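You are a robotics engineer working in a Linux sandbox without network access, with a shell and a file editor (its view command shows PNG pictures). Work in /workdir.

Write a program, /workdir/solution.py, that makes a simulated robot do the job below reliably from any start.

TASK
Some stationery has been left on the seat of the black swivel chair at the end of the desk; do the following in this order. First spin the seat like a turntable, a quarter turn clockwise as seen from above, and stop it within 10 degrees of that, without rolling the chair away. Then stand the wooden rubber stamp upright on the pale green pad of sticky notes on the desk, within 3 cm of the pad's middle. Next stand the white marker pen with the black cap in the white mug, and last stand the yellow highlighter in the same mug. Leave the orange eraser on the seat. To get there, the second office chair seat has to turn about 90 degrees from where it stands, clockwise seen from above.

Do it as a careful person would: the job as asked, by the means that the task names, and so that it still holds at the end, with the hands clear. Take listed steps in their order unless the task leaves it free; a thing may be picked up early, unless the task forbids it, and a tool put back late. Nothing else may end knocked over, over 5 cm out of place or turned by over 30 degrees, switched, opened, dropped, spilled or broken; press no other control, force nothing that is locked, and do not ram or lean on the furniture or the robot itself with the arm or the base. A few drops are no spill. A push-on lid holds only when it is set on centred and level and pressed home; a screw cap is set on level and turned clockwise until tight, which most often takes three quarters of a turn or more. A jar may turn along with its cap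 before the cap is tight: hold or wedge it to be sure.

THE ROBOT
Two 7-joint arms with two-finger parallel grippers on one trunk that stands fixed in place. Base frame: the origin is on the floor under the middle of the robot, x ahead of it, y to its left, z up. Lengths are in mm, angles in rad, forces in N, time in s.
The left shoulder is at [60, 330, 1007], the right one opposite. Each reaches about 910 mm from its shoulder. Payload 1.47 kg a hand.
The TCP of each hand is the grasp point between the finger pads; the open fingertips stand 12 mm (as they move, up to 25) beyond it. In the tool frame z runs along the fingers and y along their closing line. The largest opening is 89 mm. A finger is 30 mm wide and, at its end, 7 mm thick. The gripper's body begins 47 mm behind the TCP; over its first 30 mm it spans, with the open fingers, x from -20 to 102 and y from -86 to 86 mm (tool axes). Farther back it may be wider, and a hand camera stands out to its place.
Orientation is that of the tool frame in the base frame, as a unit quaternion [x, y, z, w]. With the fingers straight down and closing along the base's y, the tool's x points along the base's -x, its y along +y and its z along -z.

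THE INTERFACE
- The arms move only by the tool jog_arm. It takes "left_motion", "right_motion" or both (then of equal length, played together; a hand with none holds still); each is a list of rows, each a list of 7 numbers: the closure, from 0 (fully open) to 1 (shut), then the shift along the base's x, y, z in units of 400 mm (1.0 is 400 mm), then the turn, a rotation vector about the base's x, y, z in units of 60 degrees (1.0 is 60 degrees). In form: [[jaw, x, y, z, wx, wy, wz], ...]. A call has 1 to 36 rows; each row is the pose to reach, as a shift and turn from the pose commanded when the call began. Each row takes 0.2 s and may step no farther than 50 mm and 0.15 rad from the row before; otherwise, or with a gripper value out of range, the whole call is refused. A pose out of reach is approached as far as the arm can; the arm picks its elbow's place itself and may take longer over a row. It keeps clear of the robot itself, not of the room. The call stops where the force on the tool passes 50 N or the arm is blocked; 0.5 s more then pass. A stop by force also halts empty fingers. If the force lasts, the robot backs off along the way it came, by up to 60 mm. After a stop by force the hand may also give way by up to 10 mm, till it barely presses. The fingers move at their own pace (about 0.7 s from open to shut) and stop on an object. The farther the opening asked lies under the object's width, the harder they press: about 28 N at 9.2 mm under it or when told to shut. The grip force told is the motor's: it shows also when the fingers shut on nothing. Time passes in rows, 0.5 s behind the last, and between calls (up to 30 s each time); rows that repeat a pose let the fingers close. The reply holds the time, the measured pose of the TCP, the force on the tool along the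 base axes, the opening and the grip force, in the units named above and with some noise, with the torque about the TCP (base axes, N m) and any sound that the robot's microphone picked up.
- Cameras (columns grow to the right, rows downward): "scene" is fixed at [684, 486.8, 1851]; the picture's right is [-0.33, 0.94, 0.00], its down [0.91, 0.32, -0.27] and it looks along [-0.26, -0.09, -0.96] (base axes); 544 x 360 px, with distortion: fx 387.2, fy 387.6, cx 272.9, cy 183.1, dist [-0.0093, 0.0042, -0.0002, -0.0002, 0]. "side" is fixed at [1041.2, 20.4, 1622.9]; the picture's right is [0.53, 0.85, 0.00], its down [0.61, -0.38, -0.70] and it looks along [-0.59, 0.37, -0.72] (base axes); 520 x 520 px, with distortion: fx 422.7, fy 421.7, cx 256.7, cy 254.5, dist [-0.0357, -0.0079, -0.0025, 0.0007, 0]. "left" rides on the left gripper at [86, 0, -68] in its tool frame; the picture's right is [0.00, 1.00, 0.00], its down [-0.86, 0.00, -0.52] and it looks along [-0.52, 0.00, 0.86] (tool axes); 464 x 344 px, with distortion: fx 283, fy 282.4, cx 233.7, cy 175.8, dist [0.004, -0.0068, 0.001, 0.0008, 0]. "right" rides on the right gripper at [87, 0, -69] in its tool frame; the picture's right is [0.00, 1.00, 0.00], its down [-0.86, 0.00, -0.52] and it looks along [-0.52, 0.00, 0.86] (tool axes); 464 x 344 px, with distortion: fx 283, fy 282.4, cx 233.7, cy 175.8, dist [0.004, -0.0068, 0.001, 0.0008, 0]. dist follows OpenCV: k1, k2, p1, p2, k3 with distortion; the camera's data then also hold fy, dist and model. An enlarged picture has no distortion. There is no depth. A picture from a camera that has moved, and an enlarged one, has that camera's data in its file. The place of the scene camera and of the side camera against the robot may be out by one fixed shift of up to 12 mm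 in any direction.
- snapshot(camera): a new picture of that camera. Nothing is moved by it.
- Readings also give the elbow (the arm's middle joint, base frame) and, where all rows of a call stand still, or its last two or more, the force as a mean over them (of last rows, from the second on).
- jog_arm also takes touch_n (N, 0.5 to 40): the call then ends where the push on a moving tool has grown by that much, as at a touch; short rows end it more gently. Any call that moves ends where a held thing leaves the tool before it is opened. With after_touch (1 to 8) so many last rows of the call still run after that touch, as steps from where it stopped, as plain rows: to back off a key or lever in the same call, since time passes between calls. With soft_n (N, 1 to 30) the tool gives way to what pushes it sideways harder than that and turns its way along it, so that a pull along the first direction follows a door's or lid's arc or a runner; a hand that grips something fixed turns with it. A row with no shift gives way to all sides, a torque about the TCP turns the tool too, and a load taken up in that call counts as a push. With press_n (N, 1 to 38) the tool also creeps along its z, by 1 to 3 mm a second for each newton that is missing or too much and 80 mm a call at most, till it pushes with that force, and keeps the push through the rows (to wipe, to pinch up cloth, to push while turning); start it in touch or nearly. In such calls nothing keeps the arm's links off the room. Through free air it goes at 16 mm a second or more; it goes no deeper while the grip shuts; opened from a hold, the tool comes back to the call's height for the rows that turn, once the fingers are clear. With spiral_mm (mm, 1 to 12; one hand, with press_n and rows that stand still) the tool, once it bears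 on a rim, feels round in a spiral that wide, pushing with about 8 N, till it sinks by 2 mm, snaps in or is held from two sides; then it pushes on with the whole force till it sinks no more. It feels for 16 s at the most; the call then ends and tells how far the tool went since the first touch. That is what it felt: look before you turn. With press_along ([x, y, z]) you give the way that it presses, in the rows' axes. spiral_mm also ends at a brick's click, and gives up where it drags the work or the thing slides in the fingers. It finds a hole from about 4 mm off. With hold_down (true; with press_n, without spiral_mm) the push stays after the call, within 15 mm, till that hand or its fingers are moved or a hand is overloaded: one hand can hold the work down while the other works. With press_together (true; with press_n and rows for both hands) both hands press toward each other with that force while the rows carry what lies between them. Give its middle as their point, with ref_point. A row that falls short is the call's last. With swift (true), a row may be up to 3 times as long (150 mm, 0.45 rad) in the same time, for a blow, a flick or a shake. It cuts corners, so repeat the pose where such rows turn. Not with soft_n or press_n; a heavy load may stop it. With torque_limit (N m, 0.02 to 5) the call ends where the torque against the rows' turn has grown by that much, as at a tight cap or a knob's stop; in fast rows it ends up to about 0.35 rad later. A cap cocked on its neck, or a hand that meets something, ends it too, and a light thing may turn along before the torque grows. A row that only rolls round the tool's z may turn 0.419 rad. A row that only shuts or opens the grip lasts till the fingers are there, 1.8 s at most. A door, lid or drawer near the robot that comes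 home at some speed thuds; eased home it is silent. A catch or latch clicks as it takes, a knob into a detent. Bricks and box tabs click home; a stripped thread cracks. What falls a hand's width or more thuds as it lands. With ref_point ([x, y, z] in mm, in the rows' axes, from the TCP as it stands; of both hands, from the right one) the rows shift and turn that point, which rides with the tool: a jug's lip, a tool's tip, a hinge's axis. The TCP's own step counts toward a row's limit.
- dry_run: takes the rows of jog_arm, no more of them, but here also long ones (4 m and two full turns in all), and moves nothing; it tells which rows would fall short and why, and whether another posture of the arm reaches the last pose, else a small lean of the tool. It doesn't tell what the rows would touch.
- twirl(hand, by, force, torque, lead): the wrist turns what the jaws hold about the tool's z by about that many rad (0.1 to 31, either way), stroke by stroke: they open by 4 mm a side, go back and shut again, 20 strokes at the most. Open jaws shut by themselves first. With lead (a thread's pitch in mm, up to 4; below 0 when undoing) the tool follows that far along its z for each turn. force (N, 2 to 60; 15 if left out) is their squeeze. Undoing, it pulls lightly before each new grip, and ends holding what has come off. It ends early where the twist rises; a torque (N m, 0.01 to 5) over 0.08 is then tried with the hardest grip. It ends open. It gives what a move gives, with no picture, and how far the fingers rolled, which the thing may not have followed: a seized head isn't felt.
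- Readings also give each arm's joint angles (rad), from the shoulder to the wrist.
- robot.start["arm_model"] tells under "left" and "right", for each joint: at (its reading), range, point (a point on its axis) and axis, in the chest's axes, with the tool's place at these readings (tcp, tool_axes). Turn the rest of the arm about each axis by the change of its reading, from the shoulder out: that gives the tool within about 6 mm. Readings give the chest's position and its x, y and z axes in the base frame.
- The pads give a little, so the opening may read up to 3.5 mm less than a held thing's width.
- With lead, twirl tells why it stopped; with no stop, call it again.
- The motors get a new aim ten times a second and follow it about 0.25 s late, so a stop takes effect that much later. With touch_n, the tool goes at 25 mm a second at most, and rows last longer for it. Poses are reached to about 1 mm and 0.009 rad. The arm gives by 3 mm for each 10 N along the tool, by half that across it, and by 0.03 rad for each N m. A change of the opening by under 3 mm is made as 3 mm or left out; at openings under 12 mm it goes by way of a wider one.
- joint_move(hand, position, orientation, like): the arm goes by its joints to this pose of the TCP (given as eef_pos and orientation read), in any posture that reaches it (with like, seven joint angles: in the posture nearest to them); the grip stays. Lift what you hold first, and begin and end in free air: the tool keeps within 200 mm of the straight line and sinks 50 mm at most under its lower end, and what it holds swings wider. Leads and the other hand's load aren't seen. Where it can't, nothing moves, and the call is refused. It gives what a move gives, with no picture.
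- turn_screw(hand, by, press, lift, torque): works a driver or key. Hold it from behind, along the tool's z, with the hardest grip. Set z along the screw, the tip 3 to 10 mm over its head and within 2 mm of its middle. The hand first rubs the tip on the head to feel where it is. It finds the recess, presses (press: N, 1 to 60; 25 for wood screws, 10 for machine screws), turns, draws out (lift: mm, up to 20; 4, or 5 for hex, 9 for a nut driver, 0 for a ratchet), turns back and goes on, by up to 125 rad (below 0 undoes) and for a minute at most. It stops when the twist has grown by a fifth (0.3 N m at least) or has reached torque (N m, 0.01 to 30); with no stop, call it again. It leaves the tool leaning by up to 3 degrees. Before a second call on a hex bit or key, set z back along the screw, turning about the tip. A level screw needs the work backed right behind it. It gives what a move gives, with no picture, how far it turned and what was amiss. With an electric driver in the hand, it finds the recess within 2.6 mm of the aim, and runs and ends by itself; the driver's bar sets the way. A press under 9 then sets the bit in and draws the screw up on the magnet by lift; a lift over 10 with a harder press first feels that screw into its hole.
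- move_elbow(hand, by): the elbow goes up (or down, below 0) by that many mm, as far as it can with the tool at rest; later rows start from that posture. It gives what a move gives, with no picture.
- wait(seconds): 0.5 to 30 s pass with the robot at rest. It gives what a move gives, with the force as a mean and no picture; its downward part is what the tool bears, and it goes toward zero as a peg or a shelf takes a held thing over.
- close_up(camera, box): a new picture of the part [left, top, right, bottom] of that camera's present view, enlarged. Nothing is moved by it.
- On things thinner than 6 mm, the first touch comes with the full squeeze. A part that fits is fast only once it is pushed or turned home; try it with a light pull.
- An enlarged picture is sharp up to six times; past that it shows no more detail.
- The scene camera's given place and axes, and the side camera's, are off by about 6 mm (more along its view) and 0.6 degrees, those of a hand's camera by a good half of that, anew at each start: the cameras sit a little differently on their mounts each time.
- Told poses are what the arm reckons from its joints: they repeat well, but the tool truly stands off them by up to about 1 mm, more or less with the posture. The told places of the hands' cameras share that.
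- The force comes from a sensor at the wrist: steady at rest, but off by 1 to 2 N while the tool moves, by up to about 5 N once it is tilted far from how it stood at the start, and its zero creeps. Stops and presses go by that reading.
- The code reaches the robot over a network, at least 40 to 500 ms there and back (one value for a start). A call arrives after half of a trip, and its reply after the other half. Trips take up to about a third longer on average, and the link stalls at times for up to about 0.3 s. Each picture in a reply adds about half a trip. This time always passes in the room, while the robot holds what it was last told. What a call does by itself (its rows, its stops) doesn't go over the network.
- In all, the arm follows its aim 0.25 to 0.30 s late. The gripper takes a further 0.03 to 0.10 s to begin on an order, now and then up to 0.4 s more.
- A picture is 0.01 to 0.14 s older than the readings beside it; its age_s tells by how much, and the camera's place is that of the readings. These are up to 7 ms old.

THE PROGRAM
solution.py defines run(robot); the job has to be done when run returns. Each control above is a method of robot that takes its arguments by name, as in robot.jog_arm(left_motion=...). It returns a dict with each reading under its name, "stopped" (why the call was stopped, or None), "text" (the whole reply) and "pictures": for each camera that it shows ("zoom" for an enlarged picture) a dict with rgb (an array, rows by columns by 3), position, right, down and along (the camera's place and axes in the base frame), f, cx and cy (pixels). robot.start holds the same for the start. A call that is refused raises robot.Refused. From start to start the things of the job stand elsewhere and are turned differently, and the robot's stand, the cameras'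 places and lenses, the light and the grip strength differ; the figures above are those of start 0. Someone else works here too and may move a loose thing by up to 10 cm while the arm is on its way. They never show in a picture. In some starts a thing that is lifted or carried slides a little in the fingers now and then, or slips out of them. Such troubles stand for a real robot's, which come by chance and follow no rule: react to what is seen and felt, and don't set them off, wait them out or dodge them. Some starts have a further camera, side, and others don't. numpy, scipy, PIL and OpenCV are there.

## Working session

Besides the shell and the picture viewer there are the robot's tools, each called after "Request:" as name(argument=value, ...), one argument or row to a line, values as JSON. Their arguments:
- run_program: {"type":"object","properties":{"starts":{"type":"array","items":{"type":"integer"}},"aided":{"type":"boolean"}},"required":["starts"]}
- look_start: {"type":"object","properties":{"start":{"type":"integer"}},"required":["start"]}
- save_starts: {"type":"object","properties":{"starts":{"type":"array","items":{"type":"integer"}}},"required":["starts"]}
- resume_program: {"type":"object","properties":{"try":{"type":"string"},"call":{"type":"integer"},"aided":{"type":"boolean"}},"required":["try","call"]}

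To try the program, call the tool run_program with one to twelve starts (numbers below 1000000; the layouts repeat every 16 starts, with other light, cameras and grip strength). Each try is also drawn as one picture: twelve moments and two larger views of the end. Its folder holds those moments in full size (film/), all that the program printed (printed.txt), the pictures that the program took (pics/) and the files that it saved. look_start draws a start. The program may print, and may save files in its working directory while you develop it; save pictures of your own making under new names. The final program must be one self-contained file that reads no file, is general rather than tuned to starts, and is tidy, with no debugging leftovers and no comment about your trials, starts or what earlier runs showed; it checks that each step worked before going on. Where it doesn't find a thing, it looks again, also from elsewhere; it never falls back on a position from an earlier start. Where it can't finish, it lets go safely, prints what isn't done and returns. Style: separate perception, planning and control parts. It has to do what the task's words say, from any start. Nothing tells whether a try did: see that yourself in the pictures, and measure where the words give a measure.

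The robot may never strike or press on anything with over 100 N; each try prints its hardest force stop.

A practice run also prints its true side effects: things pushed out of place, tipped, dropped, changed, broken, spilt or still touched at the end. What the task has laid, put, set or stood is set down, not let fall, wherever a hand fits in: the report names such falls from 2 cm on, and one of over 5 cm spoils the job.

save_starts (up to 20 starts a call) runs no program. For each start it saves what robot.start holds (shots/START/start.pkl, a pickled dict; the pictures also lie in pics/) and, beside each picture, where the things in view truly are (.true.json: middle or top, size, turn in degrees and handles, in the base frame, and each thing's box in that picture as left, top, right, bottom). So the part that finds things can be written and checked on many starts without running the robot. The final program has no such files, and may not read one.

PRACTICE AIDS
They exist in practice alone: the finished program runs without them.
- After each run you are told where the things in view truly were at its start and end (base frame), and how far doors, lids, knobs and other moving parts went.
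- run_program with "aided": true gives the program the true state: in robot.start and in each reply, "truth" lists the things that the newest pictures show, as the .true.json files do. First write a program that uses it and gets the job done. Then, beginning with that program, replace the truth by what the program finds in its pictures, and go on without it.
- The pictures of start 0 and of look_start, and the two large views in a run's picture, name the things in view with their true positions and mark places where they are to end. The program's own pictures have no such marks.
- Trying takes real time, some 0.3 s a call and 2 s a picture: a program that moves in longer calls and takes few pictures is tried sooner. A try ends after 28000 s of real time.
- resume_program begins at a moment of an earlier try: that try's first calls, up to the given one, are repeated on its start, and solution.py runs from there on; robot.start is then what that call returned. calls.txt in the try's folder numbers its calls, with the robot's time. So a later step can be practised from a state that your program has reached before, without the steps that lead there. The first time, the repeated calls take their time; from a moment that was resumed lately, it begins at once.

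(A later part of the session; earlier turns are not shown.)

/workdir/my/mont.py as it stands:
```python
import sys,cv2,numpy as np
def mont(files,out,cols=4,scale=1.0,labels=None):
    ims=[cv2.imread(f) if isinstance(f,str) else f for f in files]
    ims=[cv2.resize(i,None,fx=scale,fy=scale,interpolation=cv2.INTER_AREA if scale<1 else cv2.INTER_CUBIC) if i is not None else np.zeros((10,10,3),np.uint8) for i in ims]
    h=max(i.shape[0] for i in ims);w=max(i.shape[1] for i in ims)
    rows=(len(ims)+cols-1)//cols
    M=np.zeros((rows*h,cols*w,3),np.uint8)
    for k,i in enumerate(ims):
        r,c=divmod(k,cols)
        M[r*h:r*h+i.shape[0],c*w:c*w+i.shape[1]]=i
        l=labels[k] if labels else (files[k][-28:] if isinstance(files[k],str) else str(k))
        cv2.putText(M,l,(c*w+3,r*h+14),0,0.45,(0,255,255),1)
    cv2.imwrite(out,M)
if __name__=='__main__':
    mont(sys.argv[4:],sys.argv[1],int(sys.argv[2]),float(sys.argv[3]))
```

```bash
cd /workdir && cat src/c_planning.py
```

```text
# ======================================================================================
# Planning
# ======================================================================================

CAMERA_IN_TOOL = Pose(np.array([86.0, 0.0, -68.0]), turn(NORTH, -31 * DEG))


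def fingertip(opening):
    """How far the fingertips stand beyond the TCP; their linkage draws them back as they open."""
    return np.sqrt(55.0 ** 2 - (opening / 2 - 9) ** 2) - 29.8


def finger_balls(opening):
    half, tip = opening / 2, fingertip(opening)
    one = [[x, half + 3.5, tip - z, 4] for x in (-12, -4, 4, 12) for z in (4, 18, 34)]
    one += [[0, half + 8, tip - z, 8] for z in (15, 28, 42)]
    return np.array(one + [[x, -y, z, r] for x, y, z, r in one], float)


def hand_balls(opening):
    half, tip = opening / 2, fingertip(opening)
    side = [[0, half + 17, tip - 55, 14], [0, half + 33, tip - 73, 16], [0, 32, -68, 25],
            [0, 22, -100, 34], [0, 17, -130, 39], [0, 42, -165, 15]]
    middle = [[0, 0, -68, 25], [0, 0, -165, 43], [0, 0, -205, 46], [0, 0, -245, 48], [-42, 0, -92, 20],
              [-42, 0, -110, 20], [92, 0, -83, 24], [66, 0, -107, 11], [50, 0, -117, 11]]
    return np.array(middle + side + [[x, -y, z, r] for x, y, z, r in side], float)


def tool_balls(opening, load=None):
    return np.concatenate([finger_balls(opening), hand_balls(opening)] + ([load.balls()] if load else []))


class Kinematics:
    """Forward and inverse kinematics of one arm, for many postures at a time."""

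    def __init__(self, start, side):
        model = start["arm_model"][side]
        chest = Pose(np.array(start["chest position"], float), np.array(start["chest axes"], float).T)
        self.reference = np.array(model["at"])
        self.limits = np.array(model["range"])
        self.points = chest.apply(model["point"])
        self.axes = unit(np.array(model["axis"]) @ chest.R.T)
        self.tool = chest @ Pose(np.array(model["tcp"]),
                                 Rotation.from_matrix(np.array(model["tool_axes"]).T).as_matrix())
        self.shoulder = self.points[0]
        self.skews = np.array([np.cross(np.eye(3), axis) for axis in self.axes])

    def forward(self, q):
        """TCP places, tool axes, joint points and joint axes."""
        change = np.atleast_2d(q) - self.reference
        count = len(change)
        R, shift = np.tile(np.eye(3), (count, 1, 1)), np.zeros((count, 3))
        points, axes = np.empty((count, 7, 3)), np.empty((count, 7, 3))
        for j, skew in enumerate(self.skews):
            points[:, j], axes[:, j] = R @ self.points[j] + shift, R @ self.axes[j]
            angle = change[:, j, None, None]
            R = R @ (np.eye(3) + np.sin(angle) * skew + (1 - np.cos(angle)) * (skew @ skew))
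            shift = points[:, j] - R @ self.points[j]
        return R @ self.tool.p + shift, R @ self.tool.R, points, axes

    def pose(self, q):
        p, R, _, _ = self.forward(q)
        return Pose(p[0], R[0])

    def solve(self, p, R, q, steps, ease=0):
        """Damped least squares from q; the first `ease` steps also untwist the arm."""
        q = np.array(q, float)
        for step in range(steps + 1):
            p_now, R_now, points, axes = self.forward(q)
            D = R @ R_now.transpose(0, 2, 1)
            sine = np.stack([D[:, 2, 1] - D[:, 1, 2], D[:, 0, 2] - D[:, 2, 0], D[:, 1, 0] - D[:, 0, 1]], 1) / 2
            angle = np.arctan2(np.linalg.norm(sine, axis=1), (np.trace(D, axis1=1, axis2=2) - 1) / 2)
            error = np.concatenate([(p - p_now) / 300, unit(sine) * angle[:, None]], 1)
            if step == steps:
                return q, np.abs(error).max(1) < 3e-3
            Jt = np.concatenate([np.cross(axes, p_now[:, None] - points) / 300, axes], 2)
            J = Jt.transpose(0, 2, 1)
            drift = -q * [0, 0, 0.06, 0, 0.06, 0, 0.03] * (step < ease)
            rest = error[..., None] - J @ drift[..., None]
            move = drift + (Jt @ np.linalg.solve(J @ Jt + 1e-3 * np.eye(6), rest))[..., 0]
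            move *= np.minimum(1, 0.5 / (np.abs(move).max(1, keepdims=True) + 1e-9))
            q = np.clip(q + move, self.limits[:, 0] + 0.12, self.limits[:, 1] - 0.12)

    def postures(self, poses, also=None):
        """Several postures for each pose: (index of the pose, joint angles) of those that reach it."""
        p, R = np.array([pose.p for pose in poses]), np.array([pose.R for pose in poses])
        offset = p - 150 * R[:, :, 2] - self.shoulder
        swing = np.arctan2(offset[:, 1], offset[:, 0]) * self.axes[0, 2]
        seeds = []
        for twist, roll in itertools.product((0.0, -0.9, 0.9), (-1.6, 1.6)):
            seed = np.tile([0, 0.4, twist, 1.7, 0, 1.0, roll], (len(poses), 1))
            seed[:, 0] = swing - 0.6 * twist
            seeds.append(seed)
        if also is not None:
            seeds.append(np.tile(also, (len(poses), 1)))
        index = np.tile(np.arange(len(poses)), len(seeds))
        q, reached = self.solve(p[index], R[index], np.concatenate(seeds), steps=30, ease=8)
        return index[reached], q[reached]

    def strain(self, q):
        """Cost of awkward postures: near a joint's end, at full stretch, twisted, elbow low."""
        q = np.atleast_2d(q)
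        points = self.forward(q)[2]
        spare = np.minimum(q - self.limits[:, 0], self.limits[:, 1] - q)
        stretch = np.linalg.norm(points[:, 4] - self.shoulder, axis=1)
        return (6 * (np.maximum(0, 0.5 - spare) ** 2).sum(1) + (np.maximum(0, stretch - 615) / 25) ** 2
                + 0.12 * (q[:, 2] ** 2 + q[:, 4] ** 2) + np.maximum(0, self.shoulder[2] - points[:, 3, 2]) / 80)

    def balls(self, q, tool):
        """Centres (postures, balls, 3) and radii of the given tool balls and then the arm's links."""
        p, R, points, axes = self.forward(q)
        elbow, wrist = points[:, 3], points[:, 4]
        forearm = axes[:, 4] * np.sum((elbow - wrist) * axes[:, 4], 1, keepdims=True)
        links = [(wrist + share * forearm, radius) for share, radius in
                 ((0, 70), (0.18, 76), (0.38, 70), (0.58, 58), (0.78, 60), (0.97, 66))]
        links += [(elbow, 80), ((self.shoulder + 2 * points[:, 2]) / 3, 76)]
        centres = np.concatenate([tool[:, :3] @ R.transpose(0, 2, 1) + p[:, None],
                                  np.stack([centre for centre, _ in links], 1)], 1)
        return centres, np.concatenate([tool[:, 3], [radius for _, radius in links]])


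class Obstacles:
    """Boxes (pose, half sizes), upright tubes (x, y, inner r, outer r, z0, z1) and balls."""

    def __init__(self, boxes=(), tubes=(), balls=()):
        self.boxes, self.tubes, self.balls = list(boxes), list(tubes), list(balls)

    def __add__(self, other):
        return Obstacles(self.boxes + other.boxes, self.tubes + other.tubes, self.balls + other.balls)

    def distance(self, points):
        best = np.full(points.shape[:-1], 1e4)
        for pose, half in self.boxes:
            best = np.minimum(best, self._signed(np.abs((points - pose.p) @ pose.R) - half))
        for x, y, inner, outer, low, high in self.tubes:
            r = np.hypot(points[..., 0] - x, points[..., 1] - y)
            beyond = np.stack([np.maximum(inner - r if inner else -r - outer, r - outer),
                               np.maximum(low - points[..., 2], points[..., 2] - high)], -1)
            best = np.minimum(best, self._signed(beyond))
        for group in self.balls:
            if len(group):
                gap, nearest = cKDTree(group[:, :3]).query(points)
                best = np.minimum(best, gap - group[nearest, 3])
        return best

    @staticmethod
    def _signed(beyond):
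        return np.linalg.norm(np.maximum(beyond, 0), axis=-1) + np.minimum(beyond.max(-1), 0)


def box(low, high, within=None):
    low, high = np.array(low, float), np.array(high, float)
    pose = Pose((low + high) / 2)
    return (within @ pose if within else pose), np.abs(high - low) / 2


def chair_obstacles(chair, sunk=0.0):
    boxes = [box([-SEAT_HALF_WIDTH, SEAT_FRONT, 0], [SEAT_HALF_WIDTH, SEAT_REAR, SEAT_TOP - sunk], chair),
             box([-40, 225, 380], [40, 300, 600], chair),
             (chair @ Pose((BACK_FOOT + BACK_HEAD) / 2, frame(BACK_HEAD - BACK_FOOT, EAST)),
              np.array([BACK_HALF_WIDTH, BACK_THICKNESS / 2, np.linalg.norm(BACK_HEAD - BACK_FOOT) / 2]))]
    for sign in (-1, 1):
        boxes += [box([sign * ARMREST_IN, ARMREST_FRONT, ARMREST_UNDER],
                      [sign * ARMREST_OUT, ARMREST_REAR, ARMREST_TOP], chair),
                  box([sign * 265, -20, 380], [sign * 297, 45, ARMREST_UNDER], chair)]
    return Obstacles(boxes)


def mug_obstacles(mug, sunk=0.0):
    return Obstacles(tubes=[(mug[0], mug[1], MUG_BORE, MUG_RADIUS, DESK_TOP, MUG_RIM - sunk),
                            (mug[0], mug[1], MUG_RADIUS, MUG_HANDLE_REACH, DESK_TOP, MUG_RIM - 8 - sunk)])


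def trunk_obstacles(shoulders):
    """The robot's mounting plate, pedestal and mast, and the posts that the arms stand on."""
    plate = shoulders[0][2] - 267
    return Obstacles([box([-110, -460, plate - 60], [176, 460, plate])],
                     [(0, 0, 0, 110, 0, plate), (-60, 0, 0, 40, plate, 2000)]
                     + [(x, y, 0, 68, plate, z + 60) for x, y, z in shoulders])


@dataclass
class Approach:
    """A straight way in: from the hover pose, where the arm has the posture q, to the goal."""
    index: int
    goal: Pose
    hover: Pose
    q: np.ndarray
    cost: float


def tightness(gap):
    return (np.maximum(0, 14 - gap) / 5) ** 2


class Planner:
    """Finds clear postures and paths for one arm among given obstacles."""
    OWN_LINKS = 3  # the balls nearest the shoulder, which may lie beside the arm's own post

    def __init__(self, kinematics, trunk):
        self.kin, self.trunk = kinematics, trunk

    def clearance(self, q, tool, obstacles):
        centres, radii = self.kin.balls(q, tool)
        own = (self.trunk.distance(centres) - radii)[:, :-self.OWN_LINKS]
        return np.minimum((obstacles.distance(centres) - radii).min(1), own.min(1))

    def follow(self, q, lines, tool, obstacles_at):
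        """Track lines of poses (one per posture) as jog_arm would.

        Gives, per posture and step: joint angles, clearance (negative where out of reach) and strain.
        """
        track, gaps, strains = [], [], []
        for step in range(len(lines[0])):
            p, R = np.array([line[step].p for line in lines]), np.array([line[step].R for line in lines])
            q, reached = self.kin.solve(p, R, q, steps=5)
            track.append(q)
            gaps.append(np.where(reached, self.clearance(q, tool, obstacles_at(step)), -1e3))
            strains.append(self.kin.strain(q))
        return np.stack(track, 1), np.stack(gaps, 1), np.stack(strains, 1)

    def approaches(self, goals, backs, tool, obstacles, costs=None):
        """Clear straight approaches to the goals from goal + back, cheapest first."""
        index, q = self.kin.postures(goals)
        clear = self.clearance(q, tool, obstacles) > 2 if len(q) else []
        index, q = index[clear], q[clear]
        if not len(q):
            return []
        lines = [[goals[i].shifted(share * backs[i]) for share in (0, 0.15, 0.4, 0.7, 1)] for i in index]
        track, gaps, strains = self.follow(q, lines, tool, lambda step: obstacles)
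        cost = strains.max(1) + tightness(gaps.min(1)) + (0 if costs is None else np.asarray(costs)[index])
        return [Approach(index[k], lines[k][0], lines[k][-1], track[k, -1], cost[k])
                for k in np.argsort(cost) if gaps[k].min() > 2]

    def travel_cost(self, q_from, q_to):
        return 0.12 * np.linalg.norm((q_to - q_from) * [1.5, 1.5, 1.2, 1, 0.8, 0.8, 0.5], axis=-1)

    def path(self, start, goal, tool, obstacles, margin=30.0):
        """Joint-space waypoints from start to goal, or None."""
        ends = self.clearance(np.array([start, goal]), tool, obstacles)
        end_places = self.kin.forward(np.array([start, goal]))[0]

        def clear(a, b):
            a, b = np.broadcast_arrays(np.atleast_2d(a), np.atleast_2d(b))
            shares = np.linspace(0, 1, int(np.abs(b - a).max() / 0.07) + 3)[1:-1]
            alive = np.arange(len(a))
            for share in np.array_split(np.random.default_rng(0).permutation(shares), min(4, len(shares))):
                q = (a[alive, None] + share[:, None] * (b - a)[alive, None]).reshape(-1, 7)
                away = np.linalg.norm(self.kin.forward(q)[0][:, None] - end_places, axis=2)
                needed = np.minimum(margin, (ends - 3 + 0.15 * away).min(1))
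                alive = alive[(self.clearance(q, tool, obstacles) >= needed).reshape(len(alive), -1).all(1)]
                if not len(alive):
                    break
            return np.isin(np.arange(len(a)), alive)

        if clear(start, goal)[0]:
            return [goal]
        rng = np.random.default_rng(1)
        vias = start + rng.uniform(0, 1, (400, 1)) * (goal - start) + rng.normal(0, 0.6, (400, 7)) * rng.uniform(0.2, 1, (400, 1))
        vias = np.clip(vias, self.kin.limits[:, 0] + 0.2, self.kin.limits[:, 1] - 0.2)
        vias = vias[self.clearance(vias, tool, obstacles) > margin + 10]
        if not len(vias):
            return None
        out, home = self.travel_cost(start, vias), self.travel_cost(vias, goal)
        order = np.argsort(out + home)[:120]
        vias, out, home = vias[order], out[order], home[order]
        from_start, to_goal = clear(start, vias), clear(vias, goal)
        if (from_start & to_goal).any():
            return [vias[from_start & to_goal][0], goal]
        pairs = sorted(itertools.product(np.flatnonzero(from_start), np.flatnonzero(to_goal)),
                       key=lambda ij: out[ij[0]] + self.travel_cost(vias[ij[0]], vias[ij[1]]) + home[ij[1]])[:150]
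        if pairs:
            first, second = np.array(pairs).T
            joined = np.flatnonzero(clear(vias[first], vias[second]))
            if len(joined):
                return [vias[first[joined[0]]], vias[second[joined[0]]], goal]
        return None


def plan_turns(planner, chair, angle, surroundings):
    """Grips on the chair to swivel it by the angle: (approach, angle it can make), best first."""
    handles = [(np.array([sign * (ARMREST_IN + ARMREST_OUT) / 2, y, ARMREST_TOP - 11]), EAST, 0.0)
               for sign in (-1, 1) for y in (-105, -60, 0, 45, 75)]
    handles += [(BACK_HEAD + [x, 0, -10], NORTH, 3.0) for x in (-160, -80, 0, 80, 160)]
    grips, costs = [], []
    for (place, closing, cost), tilt, side in itertools.product(handles, (-35, -25, -12, 0, 12, 25, 35), (-1, 1)):
        grips.append(chair @ Pose(place, turn(closing, tilt * DEG) @ frame(-UP, side * np.cross(closing, UP))))
        costs.append(cost + abs(tilt) / 40)
    tool = tool_balls(FULL_OPENING)
    backs = [-110 * grip.R[:, 2] for grip in grips]
    ways = planner.approaches(grips, backs, tool, chair_obstacles(chair) + surroundings, costs)
    if not ways:
        return []
    angles = np.linspace(0, angle, int(abs(angle) / (9 * DEG)) + 2)

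    def sweep(poses, q):
        lines = [[pose.turned(UP, a, chair.p) for a in angles] for pose in poses]
        return planner.follow(q, lines, tool, lambda k: chair_obstacles(chair.turned(UP, angles[k], chair.p)) + surroundings)

    q = np.array([way.q for way in ways])
    _, hover_gaps, _ = sweep([way.hover for way in ways], q)
    _, gaps, strains = sweep([way.goal for way in ways], q)
    steps = np.cumprod((gaps > 9) & (strains < 3), axis=1).astype(bool)
    plans = []
    for k, way in enumerate(ways):
        ends = np.flatnonzero(steps[k] & (hover_gaps[k] > 9))
        if len(ends) and ends[-1] > 0:
            made = angles[ends[-1]]
            plans.append((way.cost + strains[k, :ends[-1] + 1].max() + (made != angle) * (8 - 4 * made / angle), way, made))
    return [(way, made) for _, way, made in sorted(plans, key=lambda plan: plan[0])]


# A grasp's slant is the angle between the fingers and the thing's way down once it stands:
# 0 is from straight above, 90 from the side with the camera on top, -90 with the camera below.
SLANTS_STANDING = (0, 20, 35, 50, -20, -35, -50)
SLANTS_LYING = (80, 90, 70, 60, 100, -70, -55, -45)
GRIP_FROM_TOP = {STAMP: RADIUS[STAMP], MARKER: 20.0, HIGHLIGHTER: 12.0}
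GRASP_OPENING = {STAMP: 58.0, MARKER: 40.0, HIGHLIGHTER: 40.0}
RELEASE_OPENING = {STAMP: 48.0, MARKER: 32.0, HIGHLIGHTER: 32.0}
TIP_GAP = 1.5


def lowest_finger(R, opening):
    """Height of the fingers' lowest point over the TCP."""
    balls = finger_balls(opening)
    return float((balls[:, :3] @ R[2] - balls[:, 3]).min())


@dataclass
class Grasp:
    """How to take a thing: which way round, at what slant, and the fingers' closing line."""
    flipped: bool
    slant: float
    closing: float
    roll: float = 0.0

    def pose(self, thing):
        up = -thing.axis if self.flipped else thing.axis
        point = thing.middle + up * (LENGTH[thing.name] / 2 - GRIP_FROM_TOP[thing.name])
        if thing.upright:
            up, y = UP, heading(self.closing)
        else:
            y = turn(up, self.roll) @ unit(np.cross(up, UP)) * np.sign(self.slant)
            up, y = turn(UP, self.closing) @ up, turn(UP, self.closing) @ y
        across, slant = np.cross(up, y), self.slant * DEG
        R = np.column_stack([np.sin(slant) * up + np.cos(slant) * across, y, np.sin(slant) * across - np.cos(slant) * up])
        if thing.upright:
            return Pose(point - 5 * R[:, 2], R)
        lowest = min(lowest_finger(R, 2 * RADIUS[thing.name]), lowest_finger(R, GRASP_OPENING[thing.name]))
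        depth = (thing.support + TIP_GAP - lowest - point[2]) / -R[2, 2]
        return Pose(point - depth * R[:, 2], R)

    def load(self, thing):
        """The thing in the tool frame once the fingers have centred it."""
        settled = thing.pose if thing.upright else thing.pose.turned(UP, self.closing, self.pose(thing).p)
        return Thing(thing.name, self.pose(thing).inverse() @ settled)


def plan_grasps(planner, thing, obstacles):
    """(grasp, approach) pairs, cheapest first."""
    if thing.upright:
        grasps = [Grasp(False, slant, closing * DEG) for slant in SLANTS_STANDING for closing in range(0, 360, 20)]
        costs = [abs(grasp.slant - 20) / 50 for grasp in grasps]
    else:
        leans = ((0, 0), (12, 0), (-12, 0), (0, 18), (0, -18), (12, 18), (-12, 18), (12, -18), (-12, -18))
        grasps = [Grasp(flipped, slant, yaw * DEG, roll * DEG) for flipped in (False, True)[:1 + (thing.name != STAMP)]
                  for slant in SLANTS_LYING for roll, yaw in leans]
        costs = [abs(abs(grasp.slant) - 85) / 15 + 2 * (grasp.slant < 0) + 0.2 * grasp.flipped
                 + 12 * abs(grasp.roll) + 8 * abs(grasp.closing) for grasp in grasps]
    goals = [grasp.pose(thing) for grasp in grasps]
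    backs = [120 * unit(UP - goal.R[:, 2]) for goal in goals]
    ways = planner.approaches(goals, backs, tool_balls(GRASP_OPENING[thing.name]), obstacles, costs)
    return [(grasps[way.index], way) for way in ways]


def standing_frame(load):
    """In the tool frame: origin at the end that goes down, z up along the thing, x away from the hand."""
    up, foot = load.axis, load.pose.p
    if load.name != STAMP and np.linalg.norm(foot) < np.linalg.norm(foot + up * LENGTH[load.name]):
        up, foot = -up, foot + up * LENGTH[load.name]
    across = np.cross(up, NORTH)
    return Pose(foot, frame(up, across * (1 if up[0] >= -0.05 else -1)))


def standing_pose(load, spot, bearing, lean):
    """Tool pose that stands the load at the spot, the hand facing the bearing, its top leaning that way."""
    return Pose(spot, turn(UP, bearing) @ turn(NORTH, lean)) @ standing_frame(load).inverse()


def plan_standing(planner, load, spots, lean, rise, obstacles):
    """((bearing, spot), approach) pairs to stand the load down, cheapest first.

    spots(bearing) lists (spot, cost) for a hand that faces that way.
    """
    outward = azimuth(spots(0.0)[0][0] - planner.kin.shoulder)
    choices = [(outward + off * DEG, spot, cost + (off / 45) ** 2)
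               for off in (0, -15, 15, -30, 30, -50, 50, -75, 75) for spot, cost in spots(outward + off * DEG)]
    goals = [standing_pose(load, spot, bearing, lean) for bearing, spot, _ in choices]
    ways = planner.approaches(goals, [rise * UP] * len(goals), tool_balls(RELEASE_OPENING[load.name]), obstacles,
                              [cost for _, _, cost in choices])
    return [(choices[way.index][:2], way) for way in ways]


def plan_views(planner, target, toward, distance, tool, obstacles):
    """Postures whose hand camera has the target in view from about that direction and distance."""
    poses, costs = [], []
    slope, bearing = np.arcsin(unit(toward)[2]), azimuth(toward)
    for swing, tip, scale, roll in itertools.product((0, -25, 25, -55, 55), (0, -18, 18), (1, 1.35, 0.8), (0, 180)):
        along = np.cos(slope + tip * DEG) * heading(bearing + swing * DEG) + np.sin(slope + tip * DEG) * UP
        sideways = np.cross(UP, heading(bearing + swing * DEG))
        R = turn(along, roll * DEG) @ np.column_stack([np.cross(along, sideways), -sideways, along])
        camera = Pose(target - scale * distance * along, R @ turn(NORTH, -5 * DEG))
        poses.append(camera @ CAMERA_IN_TOOL.inverse())
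        costs.append((swing / 30) ** 2 + (tip / 18) ** 2 + 12 * (scale - 1) ** 2)
    index, q = planner.kin.postures(poses)
    if not len(q):
        return []
    gap = planner.clearance(q, tool, obstacles)
    cost = np.array(costs)[index] + planner.kin.strain(q) + np.maximum(0, 70 - gap) / 20
    return [Approach(index[k], poses[index[k]], poses[index[k]], q[k], cost[k]) for k in np.argsort(cost) if gap[k] > 35]
```

```bash
cd /workdir && cat src/d_control.py && cat dev/x3.py dev/spy.py dev/mk.sh dev/data.py
```

```text
# ======================================================================================
# Control
# ======================================================================================

class Arm:
    """One arm: its latest readings and its ways of moving."""
    ROW_TIME = 0.2

    def __init__(self, rig, side):
        self.rig, self.side = rig, side
        self.kin = Kinematics(rig.robot.start, side)
        self.closure = 0.0
        self.load = None  # the Thing in the fingers, with its pose in the tool frame
        self.read(rig.robot.start)

    def read(self, reply):
        def value(name):
            return reply[f"{self.side}_{name}"]

        self.pose = Pose(np.array(value("eef_pos"), float), Rotation.from_quat(value("orientation")).as_matrix())
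        self.q = np.array(value("joint angles"), float)
        self.force = np.array(reply.get(f"{self.side}_mean force", value("force")), float)
        self.opening = float(value("opening"))

    def tool(self):
        return tool_balls(self.opening, self.load)

    def as_obstacle(self, q=None):
        centres, radii = self.kin.balls(self.q if q is None else q, self.tool())
        return Obstacles(balls=[np.column_stack([centres[0], radii])[radii > low] for low in (0, 30, 55)])

    def _rows(self, poses):
        return [[self.closure, *((pose.p - self.pose.p) / 400).tolist(),
                 *(Rotation.from_matrix(pose.R @ self.pose.R.T).as_rotvec() / (60 * DEG)).tolist()] for pose in poses]

    def play(self, poses, **options):
        """Run through the poses, one a row. Gives the reason of a stop, or None."""
        for first in range(0, len(poses), 36):
            reply = self.rig.call("jog_arm", **{f"{self.side}_motion": self._rows(poses[first:first + 36])}, **options)
            if reply["stopped"]:
                return reply["stopped"]
        return None

    def can_reach(self, poses):
        reply = self.rig.robot.dry_run(**{f"{self.side}_motion": self._rows(poses)})
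        return "short" not in reply["text"]

    def glide(self, goal, speed=150.0, **options):
        """Straight to the goal."""
        rows = int(np.ceil(max(np.linalg.norm(goal.p - self.pose.p) / (speed * self.ROW_TIME),
                               self.pose.angle_to(goal) / 0.1, 1)))
        return self.play([self.pose.toward(goal, k / rows) for k in range(1, rows + 1)], **options)

    def feel(self, goal, force):
        """Slowly toward the goal. True if something was touched on the way."""
        return self.glide(goal, speed=15.0, touch_n=force) is not None

    def set_jaws(self, opening):
        self.closure = float(np.clip(1 - opening / FULL_OPENING, 0, 1))
        self.play([self.pose])

    def travel(self, waypoints):
        """Along a joint-space path, in steps short enough to keep to it."""
        for waypoint in waypoints:
            origin = self.q
            steps = int(np.ceil(np.max(np.abs(waypoint - origin) / [0.6, 0.6, 0.7, 0.8, 1.0, 1.0, 1.6])))
            for k in range(1, steps + 1):
                q = origin + (waypoint - origin) * k / steps
                pose = self.kin.pose(q)
                try:
                    reply = self.rig.call("joint_move", hand=self.side, position=pose.p.tolist(), like=q.tolist(),
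                                          orientation=Rotation.from_matrix(pose.R).as_quat().tolist())
                except self.rig.robot.Refused as refusal:
                    return str(refusal)
                if reply["stopped"]:
                    return reply["stopped"]
        return None


class Rig:
    """The robot: both arms and the cameras."""

    def __init__(self, robot):
        self.robot = robot
        self.arms = [Arm(self, "left"), Arm(self, "right")]
        self.first_views = {name: View(picture) for name, picture in robot.start["pictures"].items()}
        self.first_poses = {arm.side: arm.pose for arm in self.arms}

    def call(self, name, **arguments):
        reply = getattr(self.robot, name)(**arguments)
        for arm in self.arms:
            arm.read(reply)
        return reply

    def other(self, arm):
        return self.arms[1 - self.arms.index(arm)]

    def snapshot(self, camera):
        return View(self.robot.snapshot(camera=camera)["pictures"][camera])

    def close_up(self, camera, centre, reach):
        """An enlarged picture of what lies within reach of the centre; None if that is out of view."""
        first = self.first_views[camera]
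        for arm in self.arms:
            if arm.side == camera:
                centre = (self.first_poses[camera] @ arm.pose.inverse()).apply(centre)
        if not first.shows(centre, border=4):
            return None
        half = max(reach * first.focal[0] / ((centre - first.place) @ first.axes[2]), first.size[0] / 12)
        half = np.minimum(half, first.size / 2)
        middle = np.clip(first.project(centre), half, first.size - half)
        corners = np.concatenate([np.ceil(middle - half), np.floor(middle + half)]).astype(int)
        return View(self.robot.close_up(camera=camera, box=corners.tolist())["pictures"]["zoom"])

import json
np.set_printoptions(precision=1,suppress=True,linewidth=200)
LOG=open('log.txt','w')
def print(*a): LOG.write(' '.join(str(x) for x in a)+'\n'); LOG.flush()
class Spy:
    def __init__(s,robot):
        s._r=robot; s.start=robot.start; s.Refused=robot.Refused; s.T={t['name']:t for t in robot.start['truth']}; s.n=0; s.tag=''; s.last=robot.start; s.log=open('truth.jsonl','w')
    def __getattr__(s,name):
        def f(**kw):
            r=getattr(s._r,name)(**kw); s.n+=1
            if 'left_eef_pos' in r: s.last=r
            if r['stopped'] and 'as much as was asked' not in r['stopped']: print('   STOP',s.n,name,r['stopped'])
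            for k in r:
                if 'sound' in k or 'hear' in k: print('   SOUND',s.n,k,r[k])
            if r['pictures']:
                for t in r['truth']: s.T[t['name']]=t
                s.log.write(json.dumps(dict(n=s.n,tag=s.tag,cam=kw.get('camera'),truth=r['truth'],state={k:v for k,v in s.last.items() if k.endswith(('eef_pos','orientation','opening','angles'))}))+'\n'); s.log.flush()
            return r
        return f
def thing_of(t):
    n=t['name']; c=np.array(t['centre']); yaw=t['yaw']*DEG; sup=SEAT_TOP if c[2]<700 else DESK_TOP
    if n==STAMP:
        if t['tilt']>20: raise Trouble('stamp lying %s'%t)
        return Thing(n,Pose(at_height(c,sup),turn(UP,yaw)),sup)
    a=heading(yaw); return Thing(n,Pose(at_height(c,sup+RADIUS[n])-a*LENGTH[n]/2,frame(a,UP)),sup)
def brief(t): return {k:v for k,v in t.items() if k in('centre','yaw','tilt','foot_top_z','size')}
def run(robot):
    try: run2(robot)
    except Exception:
        import traceback; print(traceback.format_exc())
def run2(robot):
    robot=Spy(robot); rig=Rig(robot); L,Rt=rig.arms; T=robot.T
    trunk=trunk_obstacles([a.kin.shoulder for a in rig.arms]); PL={a:Planner(a.kin,trunk) for a in rig.arms}
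    def snap(tag,cam): robot.tag=tag; return rig.snapshot(cam)
    def zoom(tag,cam,c,r): robot.tag=tag; return rig.close_up(cam,np.array(c,float),r)
    C='second office chair seat'; pv=T[C]['pivot']
    chair=lambda: chair_pose(pv[0],pv[1],(T[C]['now']-90)*DEG)
    desk=lambda sunk: Obstacles([box([pv[0]-270,-2000,700],[2000,pv[1]-380,750-sunk])],[(pv[0]+275,pv[1]-654,0,120,750,955)])
    mug=lambda: at_height(np.array(T['mug']['centre'])-19*heading(T['mug']['yaw']*DEG),MUG_FLOOR)
    pad=lambda: at_height(T['sticky notes']['centre'],PAD_TOP)
    def obst(sunk=0,skip=None):
        balls=[thing_of(T[n]).balls() for n in (STAMP,MARKER,HIGHLIGHTER) if n!=skip and T[n]['tilt']<10]
        if 'eraser' in T: balls.append(np.array([[*(np.array(T['eraser']['centre'])+k*heading(T['eraser']['yaw']*DEG)),12] for k in (-20,0,20)]))
        return chair_obstacles(chair(),sunk)+desk(sunk)+mug_obstacles(mug(),sunk)+Obstacles(balls=balls)
    def go(arm,ways,skip=None):
        for w in sorted(ways[:40],key=lambda w:w.cost+PL[arm].travel_cost(arm.q,w.q))[:8]:
            path=PL[arm].path(arm.q,w.q,arm.tool(),obst(0,skip)+rig.other(arm).as_obstacle())
            if path is None: print('   no path'); continue
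            why=arm.travel(path)
            if why is None: return w
            print('   travel',why)
            if arm.load and arm.opening<6: raise Trouble('lost on the way')
        raise Trouble('no way')
    def view(arm,target,toward,dist,extra=Obstacles()):
        return go(arm,plan_views(PL[arm],target,toward,dist,arm.tool(),obst()+extra))
    for cam in rig.first_views: zoom('chair0',cam,[pv[0],pv[1],520],450)
    while abs(T[C]['now'])>4:
        c=chair(); P=plan_turns(PL[L],c,-T[C]['now']*DEG,desk(0)+Rt.as_obstacle())
        P=[p for p in P if p[1]==P[0][1]]; w=go(L,[p[0] for p in P]); made=P[0][1]
        snap('armrest','left')
        L.glide(w.goal,60); L.set_jaws(0)
        n=int(abs(made)/(12*DEG))+1
        for k in range(n):
            rad=unit(at_height(L.pose.p-c.p,0)); rel=np.clip(L.force@rad/10,-2,2)*rad
            L.play([L.pose.turned(UP,made/n*s,c.p).shifted(rel*s) for s in np.linspace(0,1,8)[1:]])
        print('turn force',L.force,L.opening); L.set_jaws(89); L.glide(L.pose.shifted(-110*L.pose.R[:,2]),100)
        snap('chair1','scene'); print('seat',T[C]['now'])
    for name in (STAMP,MARKER,HIGHLIGHTER):
      for attempt in range(4):
        try:
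            snap('any','scene')
            th=thing_of(T[name]); 
            arm=L
            if th.support==DESK_TOP and np.linalg.norm((mug()-L.kin.shoulder)[:2])>860: arm=Rt
            other=rig.other(arm); arm.set_jaws(89)
            if th.support==SEAT_TOP:
                c=chair(); view(L,at_height(c.p,SEAT_TOP),heading(azimuth(c.p-L.kin.shoulder))*.3-UP,520)
                snap('survey','left'); zoom('survey','left',at_height(c.p,SEAT_TOP),290)
            else:
                view(arm,th.middle,heading(azimuth(th.middle-arm.kin.shoulder))*.3-UP,400); snap('desk_survey',arm.side)
            th=thing_of(T[name]); G=plan_grasps(PL[arm],th,obst(12,name)); best={}
            for g,w in G: best.setdefault(g.slant,(g,w))
            lean=0 if name==STAMP else 11*DEG; rise=60 if name==STAMP else 125
            def spots(b):
                if name==STAMP: return [(pad(),0)]
                if name==MARKER: return [(mug(),0)]
                return [(mug()-4*heading(b)+s*16*heading(b+np.pi/2),0) for s in (1,)]
            opts=[]
            for sl,(g,w) in best.items():
                S=plan_standing(PL[arm],g.load(th),spots,lean,rise,obst(12,name))
                opts.append((w.cost+(S[0][1].cost if S else 99),sl,S))
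            cost,sl,S=min(opts,key=lambda o:o[0]); relay=not S
            if relay:
                spot=np.array([380,-200,0.]); toward=heading(azimuth(spot-other.kin.shoulder))-UP; view(other,at_height(spot,750),toward,450)
            else:
                (b,spot),w=S[0]; side=1 if other is Rt else -1
                view(other,spot+(40 if name==STAMP else 110)*UP,heading(b+side*np.pi/2)-.8*UP,400,arm.as_obstacle(w.q))
                snap('target',other.side); zoom('target',other.side,spot+50*UP,150)
            arm.set_jaws(GRASP_OPENING[name])
            GG=[(g,w) for g,w in G if g.slant==sl]; w=go(arm,[w for g,w in GG],name); g=[g for g,ww in GG if ww is w][0]
            snap('hover',arm.side); zoom('hover',arm.side,th.middle,100)
            th2=thing_of(T[name]); d=np.linalg.norm(th2.middle-th.middle); print(name,'slant',sl,g,'moved',d)
            if d>8: raise Trouble('moved')
            goal=g.pose(th2); back=unit(w.hover.p-w.goal.p)
            arm.glide(goal.shifted(30*back),100); snap('near',arm.side); d=np.linalg.norm(thing_of(T[name]).middle-th2.middle)
            if d>5: arm.glide(w.hover); raise Trouble('moved late %s'%d)
            arm.glide(goal.shifted(8*back),60)
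            t=arm.feel(goal,4); arm.set_jaws(0); print('   touched',t,'grip',arm.opening,arm.pose.p-goal.p,arm.force)
            if arm.opening<8: arm.set_jaws(40); arm.glide(w.hover); raise Trouble('empty')
            arm.load=g.load(th2)
            def held(tag):
                print('   ',tag,'n',robot.n,'open',arm.opening,'off',arm.pose.R.T@(np.array(T[name]['centre'])-arm.pose.apply(arm.load.middle)),brief(T[name]))
            snap('gripped',arm.side); held('gripped')
            why=arm.glide(w.hover,80); snap('lifted',arm.side); held('lifted')
            if why or arm.opening<8: raise Trouble('lost in lift')
            if relay:
                goals=[]
                for yaw in range(0,360,30):
                    R=turn(UP,yaw*DEG)@goal.R; goals.append(Pose(at_height(spot,goal.p[2]-SEAT_TOP+DESK_TOP)-at_height(R@arm.load.middle,0),R))
                w=go(arm,PL[arm].approaches(goals,[80*UP]*len(goals),tool_balls(40),obst(12,name)),name)
                arm.glide(w.goal.shifted(10*UP),60); print('   relay touch',arm.feel(w.goal.shifted(-5*UP),3),arm.pose.p-w.goal.p); arm.set_jaws(40); arm.load=None; arm.glide(w.hover)
                snap('relay',arm.side); print('   relayed',brief(T[name])); view(arm,mug()+100*UP,heading(-1.6)-.8*UP,450); continue
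            for k in range(3):
                m0=spots(0)[0][0]
                S=plan_standing(PL[arm],arm.load,spots,lean,rise,obst(12,name)+other.as_obstacle()); w=go(arm,[w for _,w in S],name)
                snap('over',arm.side); snap('over',other.side); zoom('over',other.side,m0+(50 if name==STAMP else 140)*UP,160); held('over')
                d=np.linalg.norm(spots(0)[0][0]-m0)
                if d<5: break
                print('   target moved',d)
            arm.glide(w.goal.shifted((20 if name==STAMP else 70)*UP),60); snap('low',other.side); held('low'); print('   target off',spots(0)[0][0]-m0)
            t=arm.feel(w.goal.shifted(-12*UP),3); snap('down',other.side); held('down'); print('   touch',t,arm.pose.p-w.goal.p,arm.force)
            arm.set_jaws(RELEASE_OPENING[name]); arm.load=None
            away=unit(UP-arm.pose.R[:,2]) if name==STAMP else unit(.6*UP-at_height(arm.pose.R[:,2],0))
            arm.glide(arm.pose.shifted(50*away),50); arm.glide(arm.pose.shifted(70*UP),100)
            snap('placed',arm.side); zoom('placed',other.side,m0+60*UP,120); print('   placed',brief(T[name]),np.array(T[name]['centre'])-(pad() if name==STAMP else mug()),'seat',T[C]['now'])
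            break
        except Trouble as e:
            print('TROUBLE',e); arm.load=None; robot.wait(seconds=1); snap('trouble','scene'); snap('trouble',arm.side); print('   ',brief(T[name]))

import json
np.set_printoptions(precision=1,suppress=True,linewidth=200)
LOG=open('log.txt','w')
def log(*a): LOG.write(' '.join(str(x) for x in a)+'\n'); LOG.flush()
cd /workdir; cat src/[a-c]_*.py > dev/lib.py
import sys,json,glob,pickle,cv2,numpy as np
sys.path.insert(0,'/workdir/my')
from show import entries
from mont import mont
np.set_printoptions(precision=2,suppress=True,linewidth=200)
def picture(f):
    p=json.load(open(f[:-4]+'.json')); p['rgb']=cv2.imread(f)[...,::-1].copy(); return p
def records(pattern='/workdir/runs/00[678]_*',tags=None):
    out=[]
    for r in sorted(glob.glob(pattern)):
        T={}
        for e in entries(r):
            for t in e['truth']: T[t['name']]=t
            e['T']=dict(T); e['seen']={t['name'] for t in e['truth']}; e['zoom']='zoom' in e['file']
            e['id']=r.split('start')[-1]+':'+e['file'].split('/')[-1][:-4]
            if tags is None or e['tag'] in tags: out.append(e)
    return out
def starts():
    out=[]
    for d in sorted(glob.glob('/workdir/shots/*'),key=lambda d:int(d.split('/')[-1])):
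        T={}
        for f in glob.glob(d+'/pics/*.true.json'):
            for t in json.load(open(f))['things']: T[t['name']]=t
        out.append((int(d.split('/')[-1]),pickle.load(open(d+'/start.pkl','rb')),T))
    return out
def draw(view,pic,outline,pose,colour=(0,255,0),im=None,gamma=.7,scale=1):
    if im is None:
        rgb=np.asarray(pic['rgb'])
        if pic.get('dist') is not None:
            K=np.array([[view.focal[0],0,view.centre[0]],[0,view.focal[1],view.centre[1]],[0,0,1]]); rgb=cv2.undistort(rgb,K,np.array(pic['dist'],float))
        im=np.ascontiguousarray((255*(rgb[...,::-1]/255)**gamma).astype(np.uint8)); im=cv2.resize(im,None,fx=scale,fy=scale,interpolation=cv2.INTER_CUBIC)
    if outline is None: return im
    P=np.array(outline.pieces); eye=pose.inverse().apply(view.place); rays=P[:,:3]-eye
    n=np.cross(P[:,3:6],rays); n/=np.linalg.norm(n,axis=1,keepdims=True)+1e-9; n*=np.sign((n*P[:,6:9]).sum(1))[:,None]
    ok=((rays*P[:,9:12]).sum(1)<0)^((rays*P[:,12:15]).sum(1)<0)
    for u in (view.project(pose.apply(P[:,:3]+n*P[:,15:16]))[ok]+.5)*scale-.5:
        if np.abs(u).max()<5000: cv2.circle(im,tuple((u*8).round().astype(int).tolist()),10,colour,-1,cv2.LINE_AA,3)
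    return im
```

```bash
cd /workdir && cat dev/t15.py dev/t14.py dev/t11.py dev/t10.py my/show.py my/mont.py; ls runs; ls runs/008_*start104*; ls -R runs/008_*start105* | head -40
```

```text
from lib import *
from data import *
import time,sys
name={'s':STAMP,'m':MARKER,'h':HIGHLIGHTER,'e':ERASER}[sys.argv[1]]; o=thing_outline(name)
rows=[]; ims=[]; lab=[]; t0=time.time()
for e in records(tags=sys.argv[2].split(','))[::int(sys.argv[3])]:
    if e['cam']!='left' or name not in e['T']: continue
    t=e['T'][name]; tr=np.array(t['centre']); p=picture(e['file']); v=View(p); there=tr[2]<510 and name in e['seen']
    pv=e['T']['second office chair seat']['pivot']
    if e['tag']=='survey': g=resting(name,at_height(pv,SEAT_TOP),0,name!=STAMP); reach=250
    else:
        if not there or np.linalg.norm((tr-e['state']['left_eef_pos'])[:2])>70: continue
        g=resting(name,at_height(tr+[20,-30,0],SEAT_TOP),0,name!=STAMP); reach=100
    F=fit([v],o,sliding(g.pose,reach,np.pi/2 if name==STAMP else np.pi,{STAMP:25,ERASER:25}.get(name,45),g.middle),8,2,keep=6)
    sc,c=F[0]; mid=lambda c: Thing(name,c).middle; err=np.linalg.norm((mid(c)-tr)[:2]); alt=max([f[0] for f in F if np.linalg.norm(mid(f[1])-tr)>60]+[0])
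    da=abs(wrap(azimuth(c.R[:,2])-t['yaw']*DEG))/DEG if name!=STAMP else abs(wrap(2*(yaw_of(c)-t['yaw']*DEG)))/2/DEG
    if name==ERASER: da=180-da
    rows.append((e['tag']+'z'*e['zoom']+' absent'*(not there),sc,alt,err,da))
    if there and (err>12 or sc-alt<.15 or da>20) or (not there and sc>.35): ims.append(draw(v,p,o,c)); lab.append('%s %.2f alt %.2f err %.0f %.0f'%(e['id'],sc,alt,err,da))
print(name,len(rows),(time.time()-t0)/len(rows))
for key in sorted({r[0] for r in rows}):
    R=np.array([r[1:] for r in rows if r[0]==key]); print(key,len(R),*np.percentile(R,[0,50,90,100],axis=0).T[:1 if 'abs' in key else 4])
print(len(ims)); 
if ims: mont(ims[:12],f'../my/m_{sys.argv[1]}.png',4,.85,lab)
from lib import *
from data import *
import time,sys
def cases():
    for s,d,T in starts():
        for k in ('right','scene'): yield f'{s}:{k}',d['pictures'][k],T
    for e in records(tags=('target','over'))[::3]:
        if e['cam']=='right': yield e['id']+e['tag'],picture(e['file']),e['T']
what=sys.argv[1]; rows=[]; ims=[]; lab=[]; t0=time.time()
for name,p,T in cases():
    v=View(p)
    if what=='pad':
        tr=at_height(T['sticky notes']['centre'],PAD_TOP); o=pad_outline(); F=fit([v],o,sliding(Pose(np.array([550,-200,PAD_TOP])),(300,350),np.pi/4,40),9,2.5)
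    else:
        tr=at_height(np.array(T['mug']['centre'])-19*heading(T['mug']['yaw']*DEG),DESK_TOP); o=mug_outline(); F=fit([v],o,sliding(Pose(np.array([550,-200,DESK_TOP])),(300,350),0,40),4,1.5,keep=10)
    sc,c=F[0]; err=np.linalg.norm(c.p-tr); alt=max([f[0] for f in F if np.linalg.norm(f[1].p-tr)>45]+[0])
    rows.append((name,sc,alt,err,v.shows(tr,10)))
    if (err>(40 if 'scene' in name else 12) or sc-alt<.1) and v.shows(tr,10): ims.append(draw(v,p,o,c)); lab.append('%s %.2f alt %.2f err %.0f'%(name,sc,alt,err))
print(len(rows),(time.time()-t0)/len(rows))
for key in ('right','scene','target','over'):
    R=np.array([r[1:4] for r in rows if key in r[0][-7:] and r[4]]); print(key,len(R)); print(np.percentile(R,[0,10,50,90,100],axis=0).T)
print(len(ims)); 
if ims: mont(ims[:12],'../my/m1.png',4,.85,lab)
from lib import *
from data import *
import time
for s,d,T in starts():
    V={k:View(p) for k,p in d['pictures'].items()}; pv=np.array(T['second office chair seat']['pivot']); row=[s]
    vs=[V[k] for k in('left','right')]; t=time.time()
    F=fit(vs,chair_outline(),sliding(chair_pose(550,350,0),(200,300),np.pi,300),26,5,keep=8)
    sc,c=F[0]; alt=[f[0] for f in F if np.linalg.norm(f[1].p-c.p)>30 or f[1].angle_to(c)>.2]
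    print(s,'chair %.2f alt %.2f'%(sc,max(alt+[0])),(c.p-pv)[:2],'%.1f'%(yaw_of(c)/DEG),'%.1fs'%(time.time()-t),end=' | '); t=time.time()
    for v in ([V['right']],[V['scene']],vs+[V['scene']]):
        F=fit(v,desk_outline(),sliding(Pose(np.array([300,0,750.])),(150,250),.2,300),14,8); sc,c=F[0]
        print('desk %.2f'%sc,(c.p-pv)[:2].round(),end=' | ')
    print()
from lib import *
from data import *
import time
for s,d,T in starts():
    if s not in (107,11,4,124,113): continue
    K={k:Kinematics(d,k) for k in('left','right')}; P=Planner(K['left'],trunk_obstacles([k.shoulder for k in K.values()]))
    pv=T['second office chair seat']['pivot']; c=chair_pose(pv[0],pv[1],0); tool=tool_balls(89)
    C,r=K['right'].balls(np.array(d['right_joint angles']),tool); other=Obstacles(balls=[np.column_stack([C[0],r])[r>low] for low in (0,30,55)])
    desk=Obstacles([box([pv[0]-270,-2000,700],[2000,pv[1]-380,750])])
    W=plan_turns(P,c,-90*DEG,desk+other); q0=np.array(d['left_joint angles']); ob=chair_obstacles(c)+desk+other
    print(s,q0,P.clearance(q0[None],tool,ob),len(W))
    for w,m in W[:5]:
        t=time.time(); p=P.path(q0,w.q,tool,ob); print('  ',round(m/DEG),round(w.cost,1),w.goal.p,w.goal.R[:,2],w.q,P.clearance(w.q[None],tool,ob),p and len(p),round(time.time()-t,2))
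print(K['left'].limits.T); print(K['left'].points)
import sys,json,glob; sys.path.insert(0,'/workdir/my')
from mont import mont
def entries(run):
    E=[json.loads(l) for l in open(run+'/truth.jsonl')]
    F=sorted(f for f in glob.glob(run+'/pics/*.png') if not f.split('/')[-1].startswith('000_'))
    for e,f in zip(E,F): e['file']=f; e['run']=run
    return [e for e in E if 'file' in e]
if __name__=='__main__':
    E=[e for r in sys.argv[1].split(',') for e in entries(r) if e['tag'] in sys.argv[2].split(',')]
    if len(sys.argv)>5: E=eval('E['+sys.argv[5]+']')
    mont([e['file'] for e in E],'/workdir/my/m1.png',int(sys.argv[3]),float(sys.argv[4]),[f"{e['run'][-7:]} {e['file'][-12:-4]} {e['tag']} {e['cam']}" for e in E])
import sys,cv2,numpy as np
def mont(files,out,cols=4,scale=1.0,labels=None):
    ims=[cv2.imread(f) if isinstance(f,str) else f for f in files]
    ims=[cv2.resize(i,None,fx=scale,fy=scale,interpolation=cv2.INTER_AREA if scale<1 else cv2.INTER_CUBIC) if i is not None else np.zeros((10,10,3),np.uint8) for i in ims]
    h=max(i.shape[0] for i in ims);w=max(i.shape[1] for i in ims)
    rows=(len(ims)+cols-1)//cols
    M=np.zeros((rows*h,cols*w,3),np.uint8)
    for k,i in enumerate(ims):
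        r,c=divmod(k,cols)
        M[r*h:r*h+i.shape[0],c*w:c*w+i.shape[1]]=i
        l=labels[k] if labels else (files[k][-28:] if isinstance(files[k],str) else str(k))
        cv2.putText(M,l,(c*w+3,r*h+14),0,0.45,(0,255,255),1)
    cv2.imwrite(out,M)
if __name__=='__main__':
    mont(sys.argv[4:],sys.argv[1],int(sys.argv[2]),float(sys.argv[3]))
002_start0
003_start0
004_start0
005_start0
005_start2
005_start4
006_start0
006_start4
007_start1
007_start13
007_start14
007_start2
007_start3
007_start5
007_start6
007_start7
008_start104
008_start105
008_start106
008_start107
008_start108
008_start111
008_start116
008_start118
008_start119
008_start121
008_start123
008_start126
009_start0
calls.txt
film
film.png
log.txt
pics
printed.txt
solution.py
truth.jsonl
runs/008_start105:
calls.txt
film
film.png
log.txt
pics
printed.txt
solution.py
truth.jsonl

runs/008_start105/film:
00_0s.png
01_18s.png
02_31s.png
03_40s.png
04_56s.png
05_74s.png
06_83s.png
07_103s.png
08_123s.png
09_147s.png
10_165s.png
11_189s.png

runs/008_start105/pics:
000_left.json
000_left.png
000_right.json
000_right.png
000_scene.json
000_scene.png
000_side.json
000_side.png
001_zoom.json
001_zoom.png
002_zoom.json
002_zoom.png
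003_zoom.json
003_zoom.png
004_zoom.json
```

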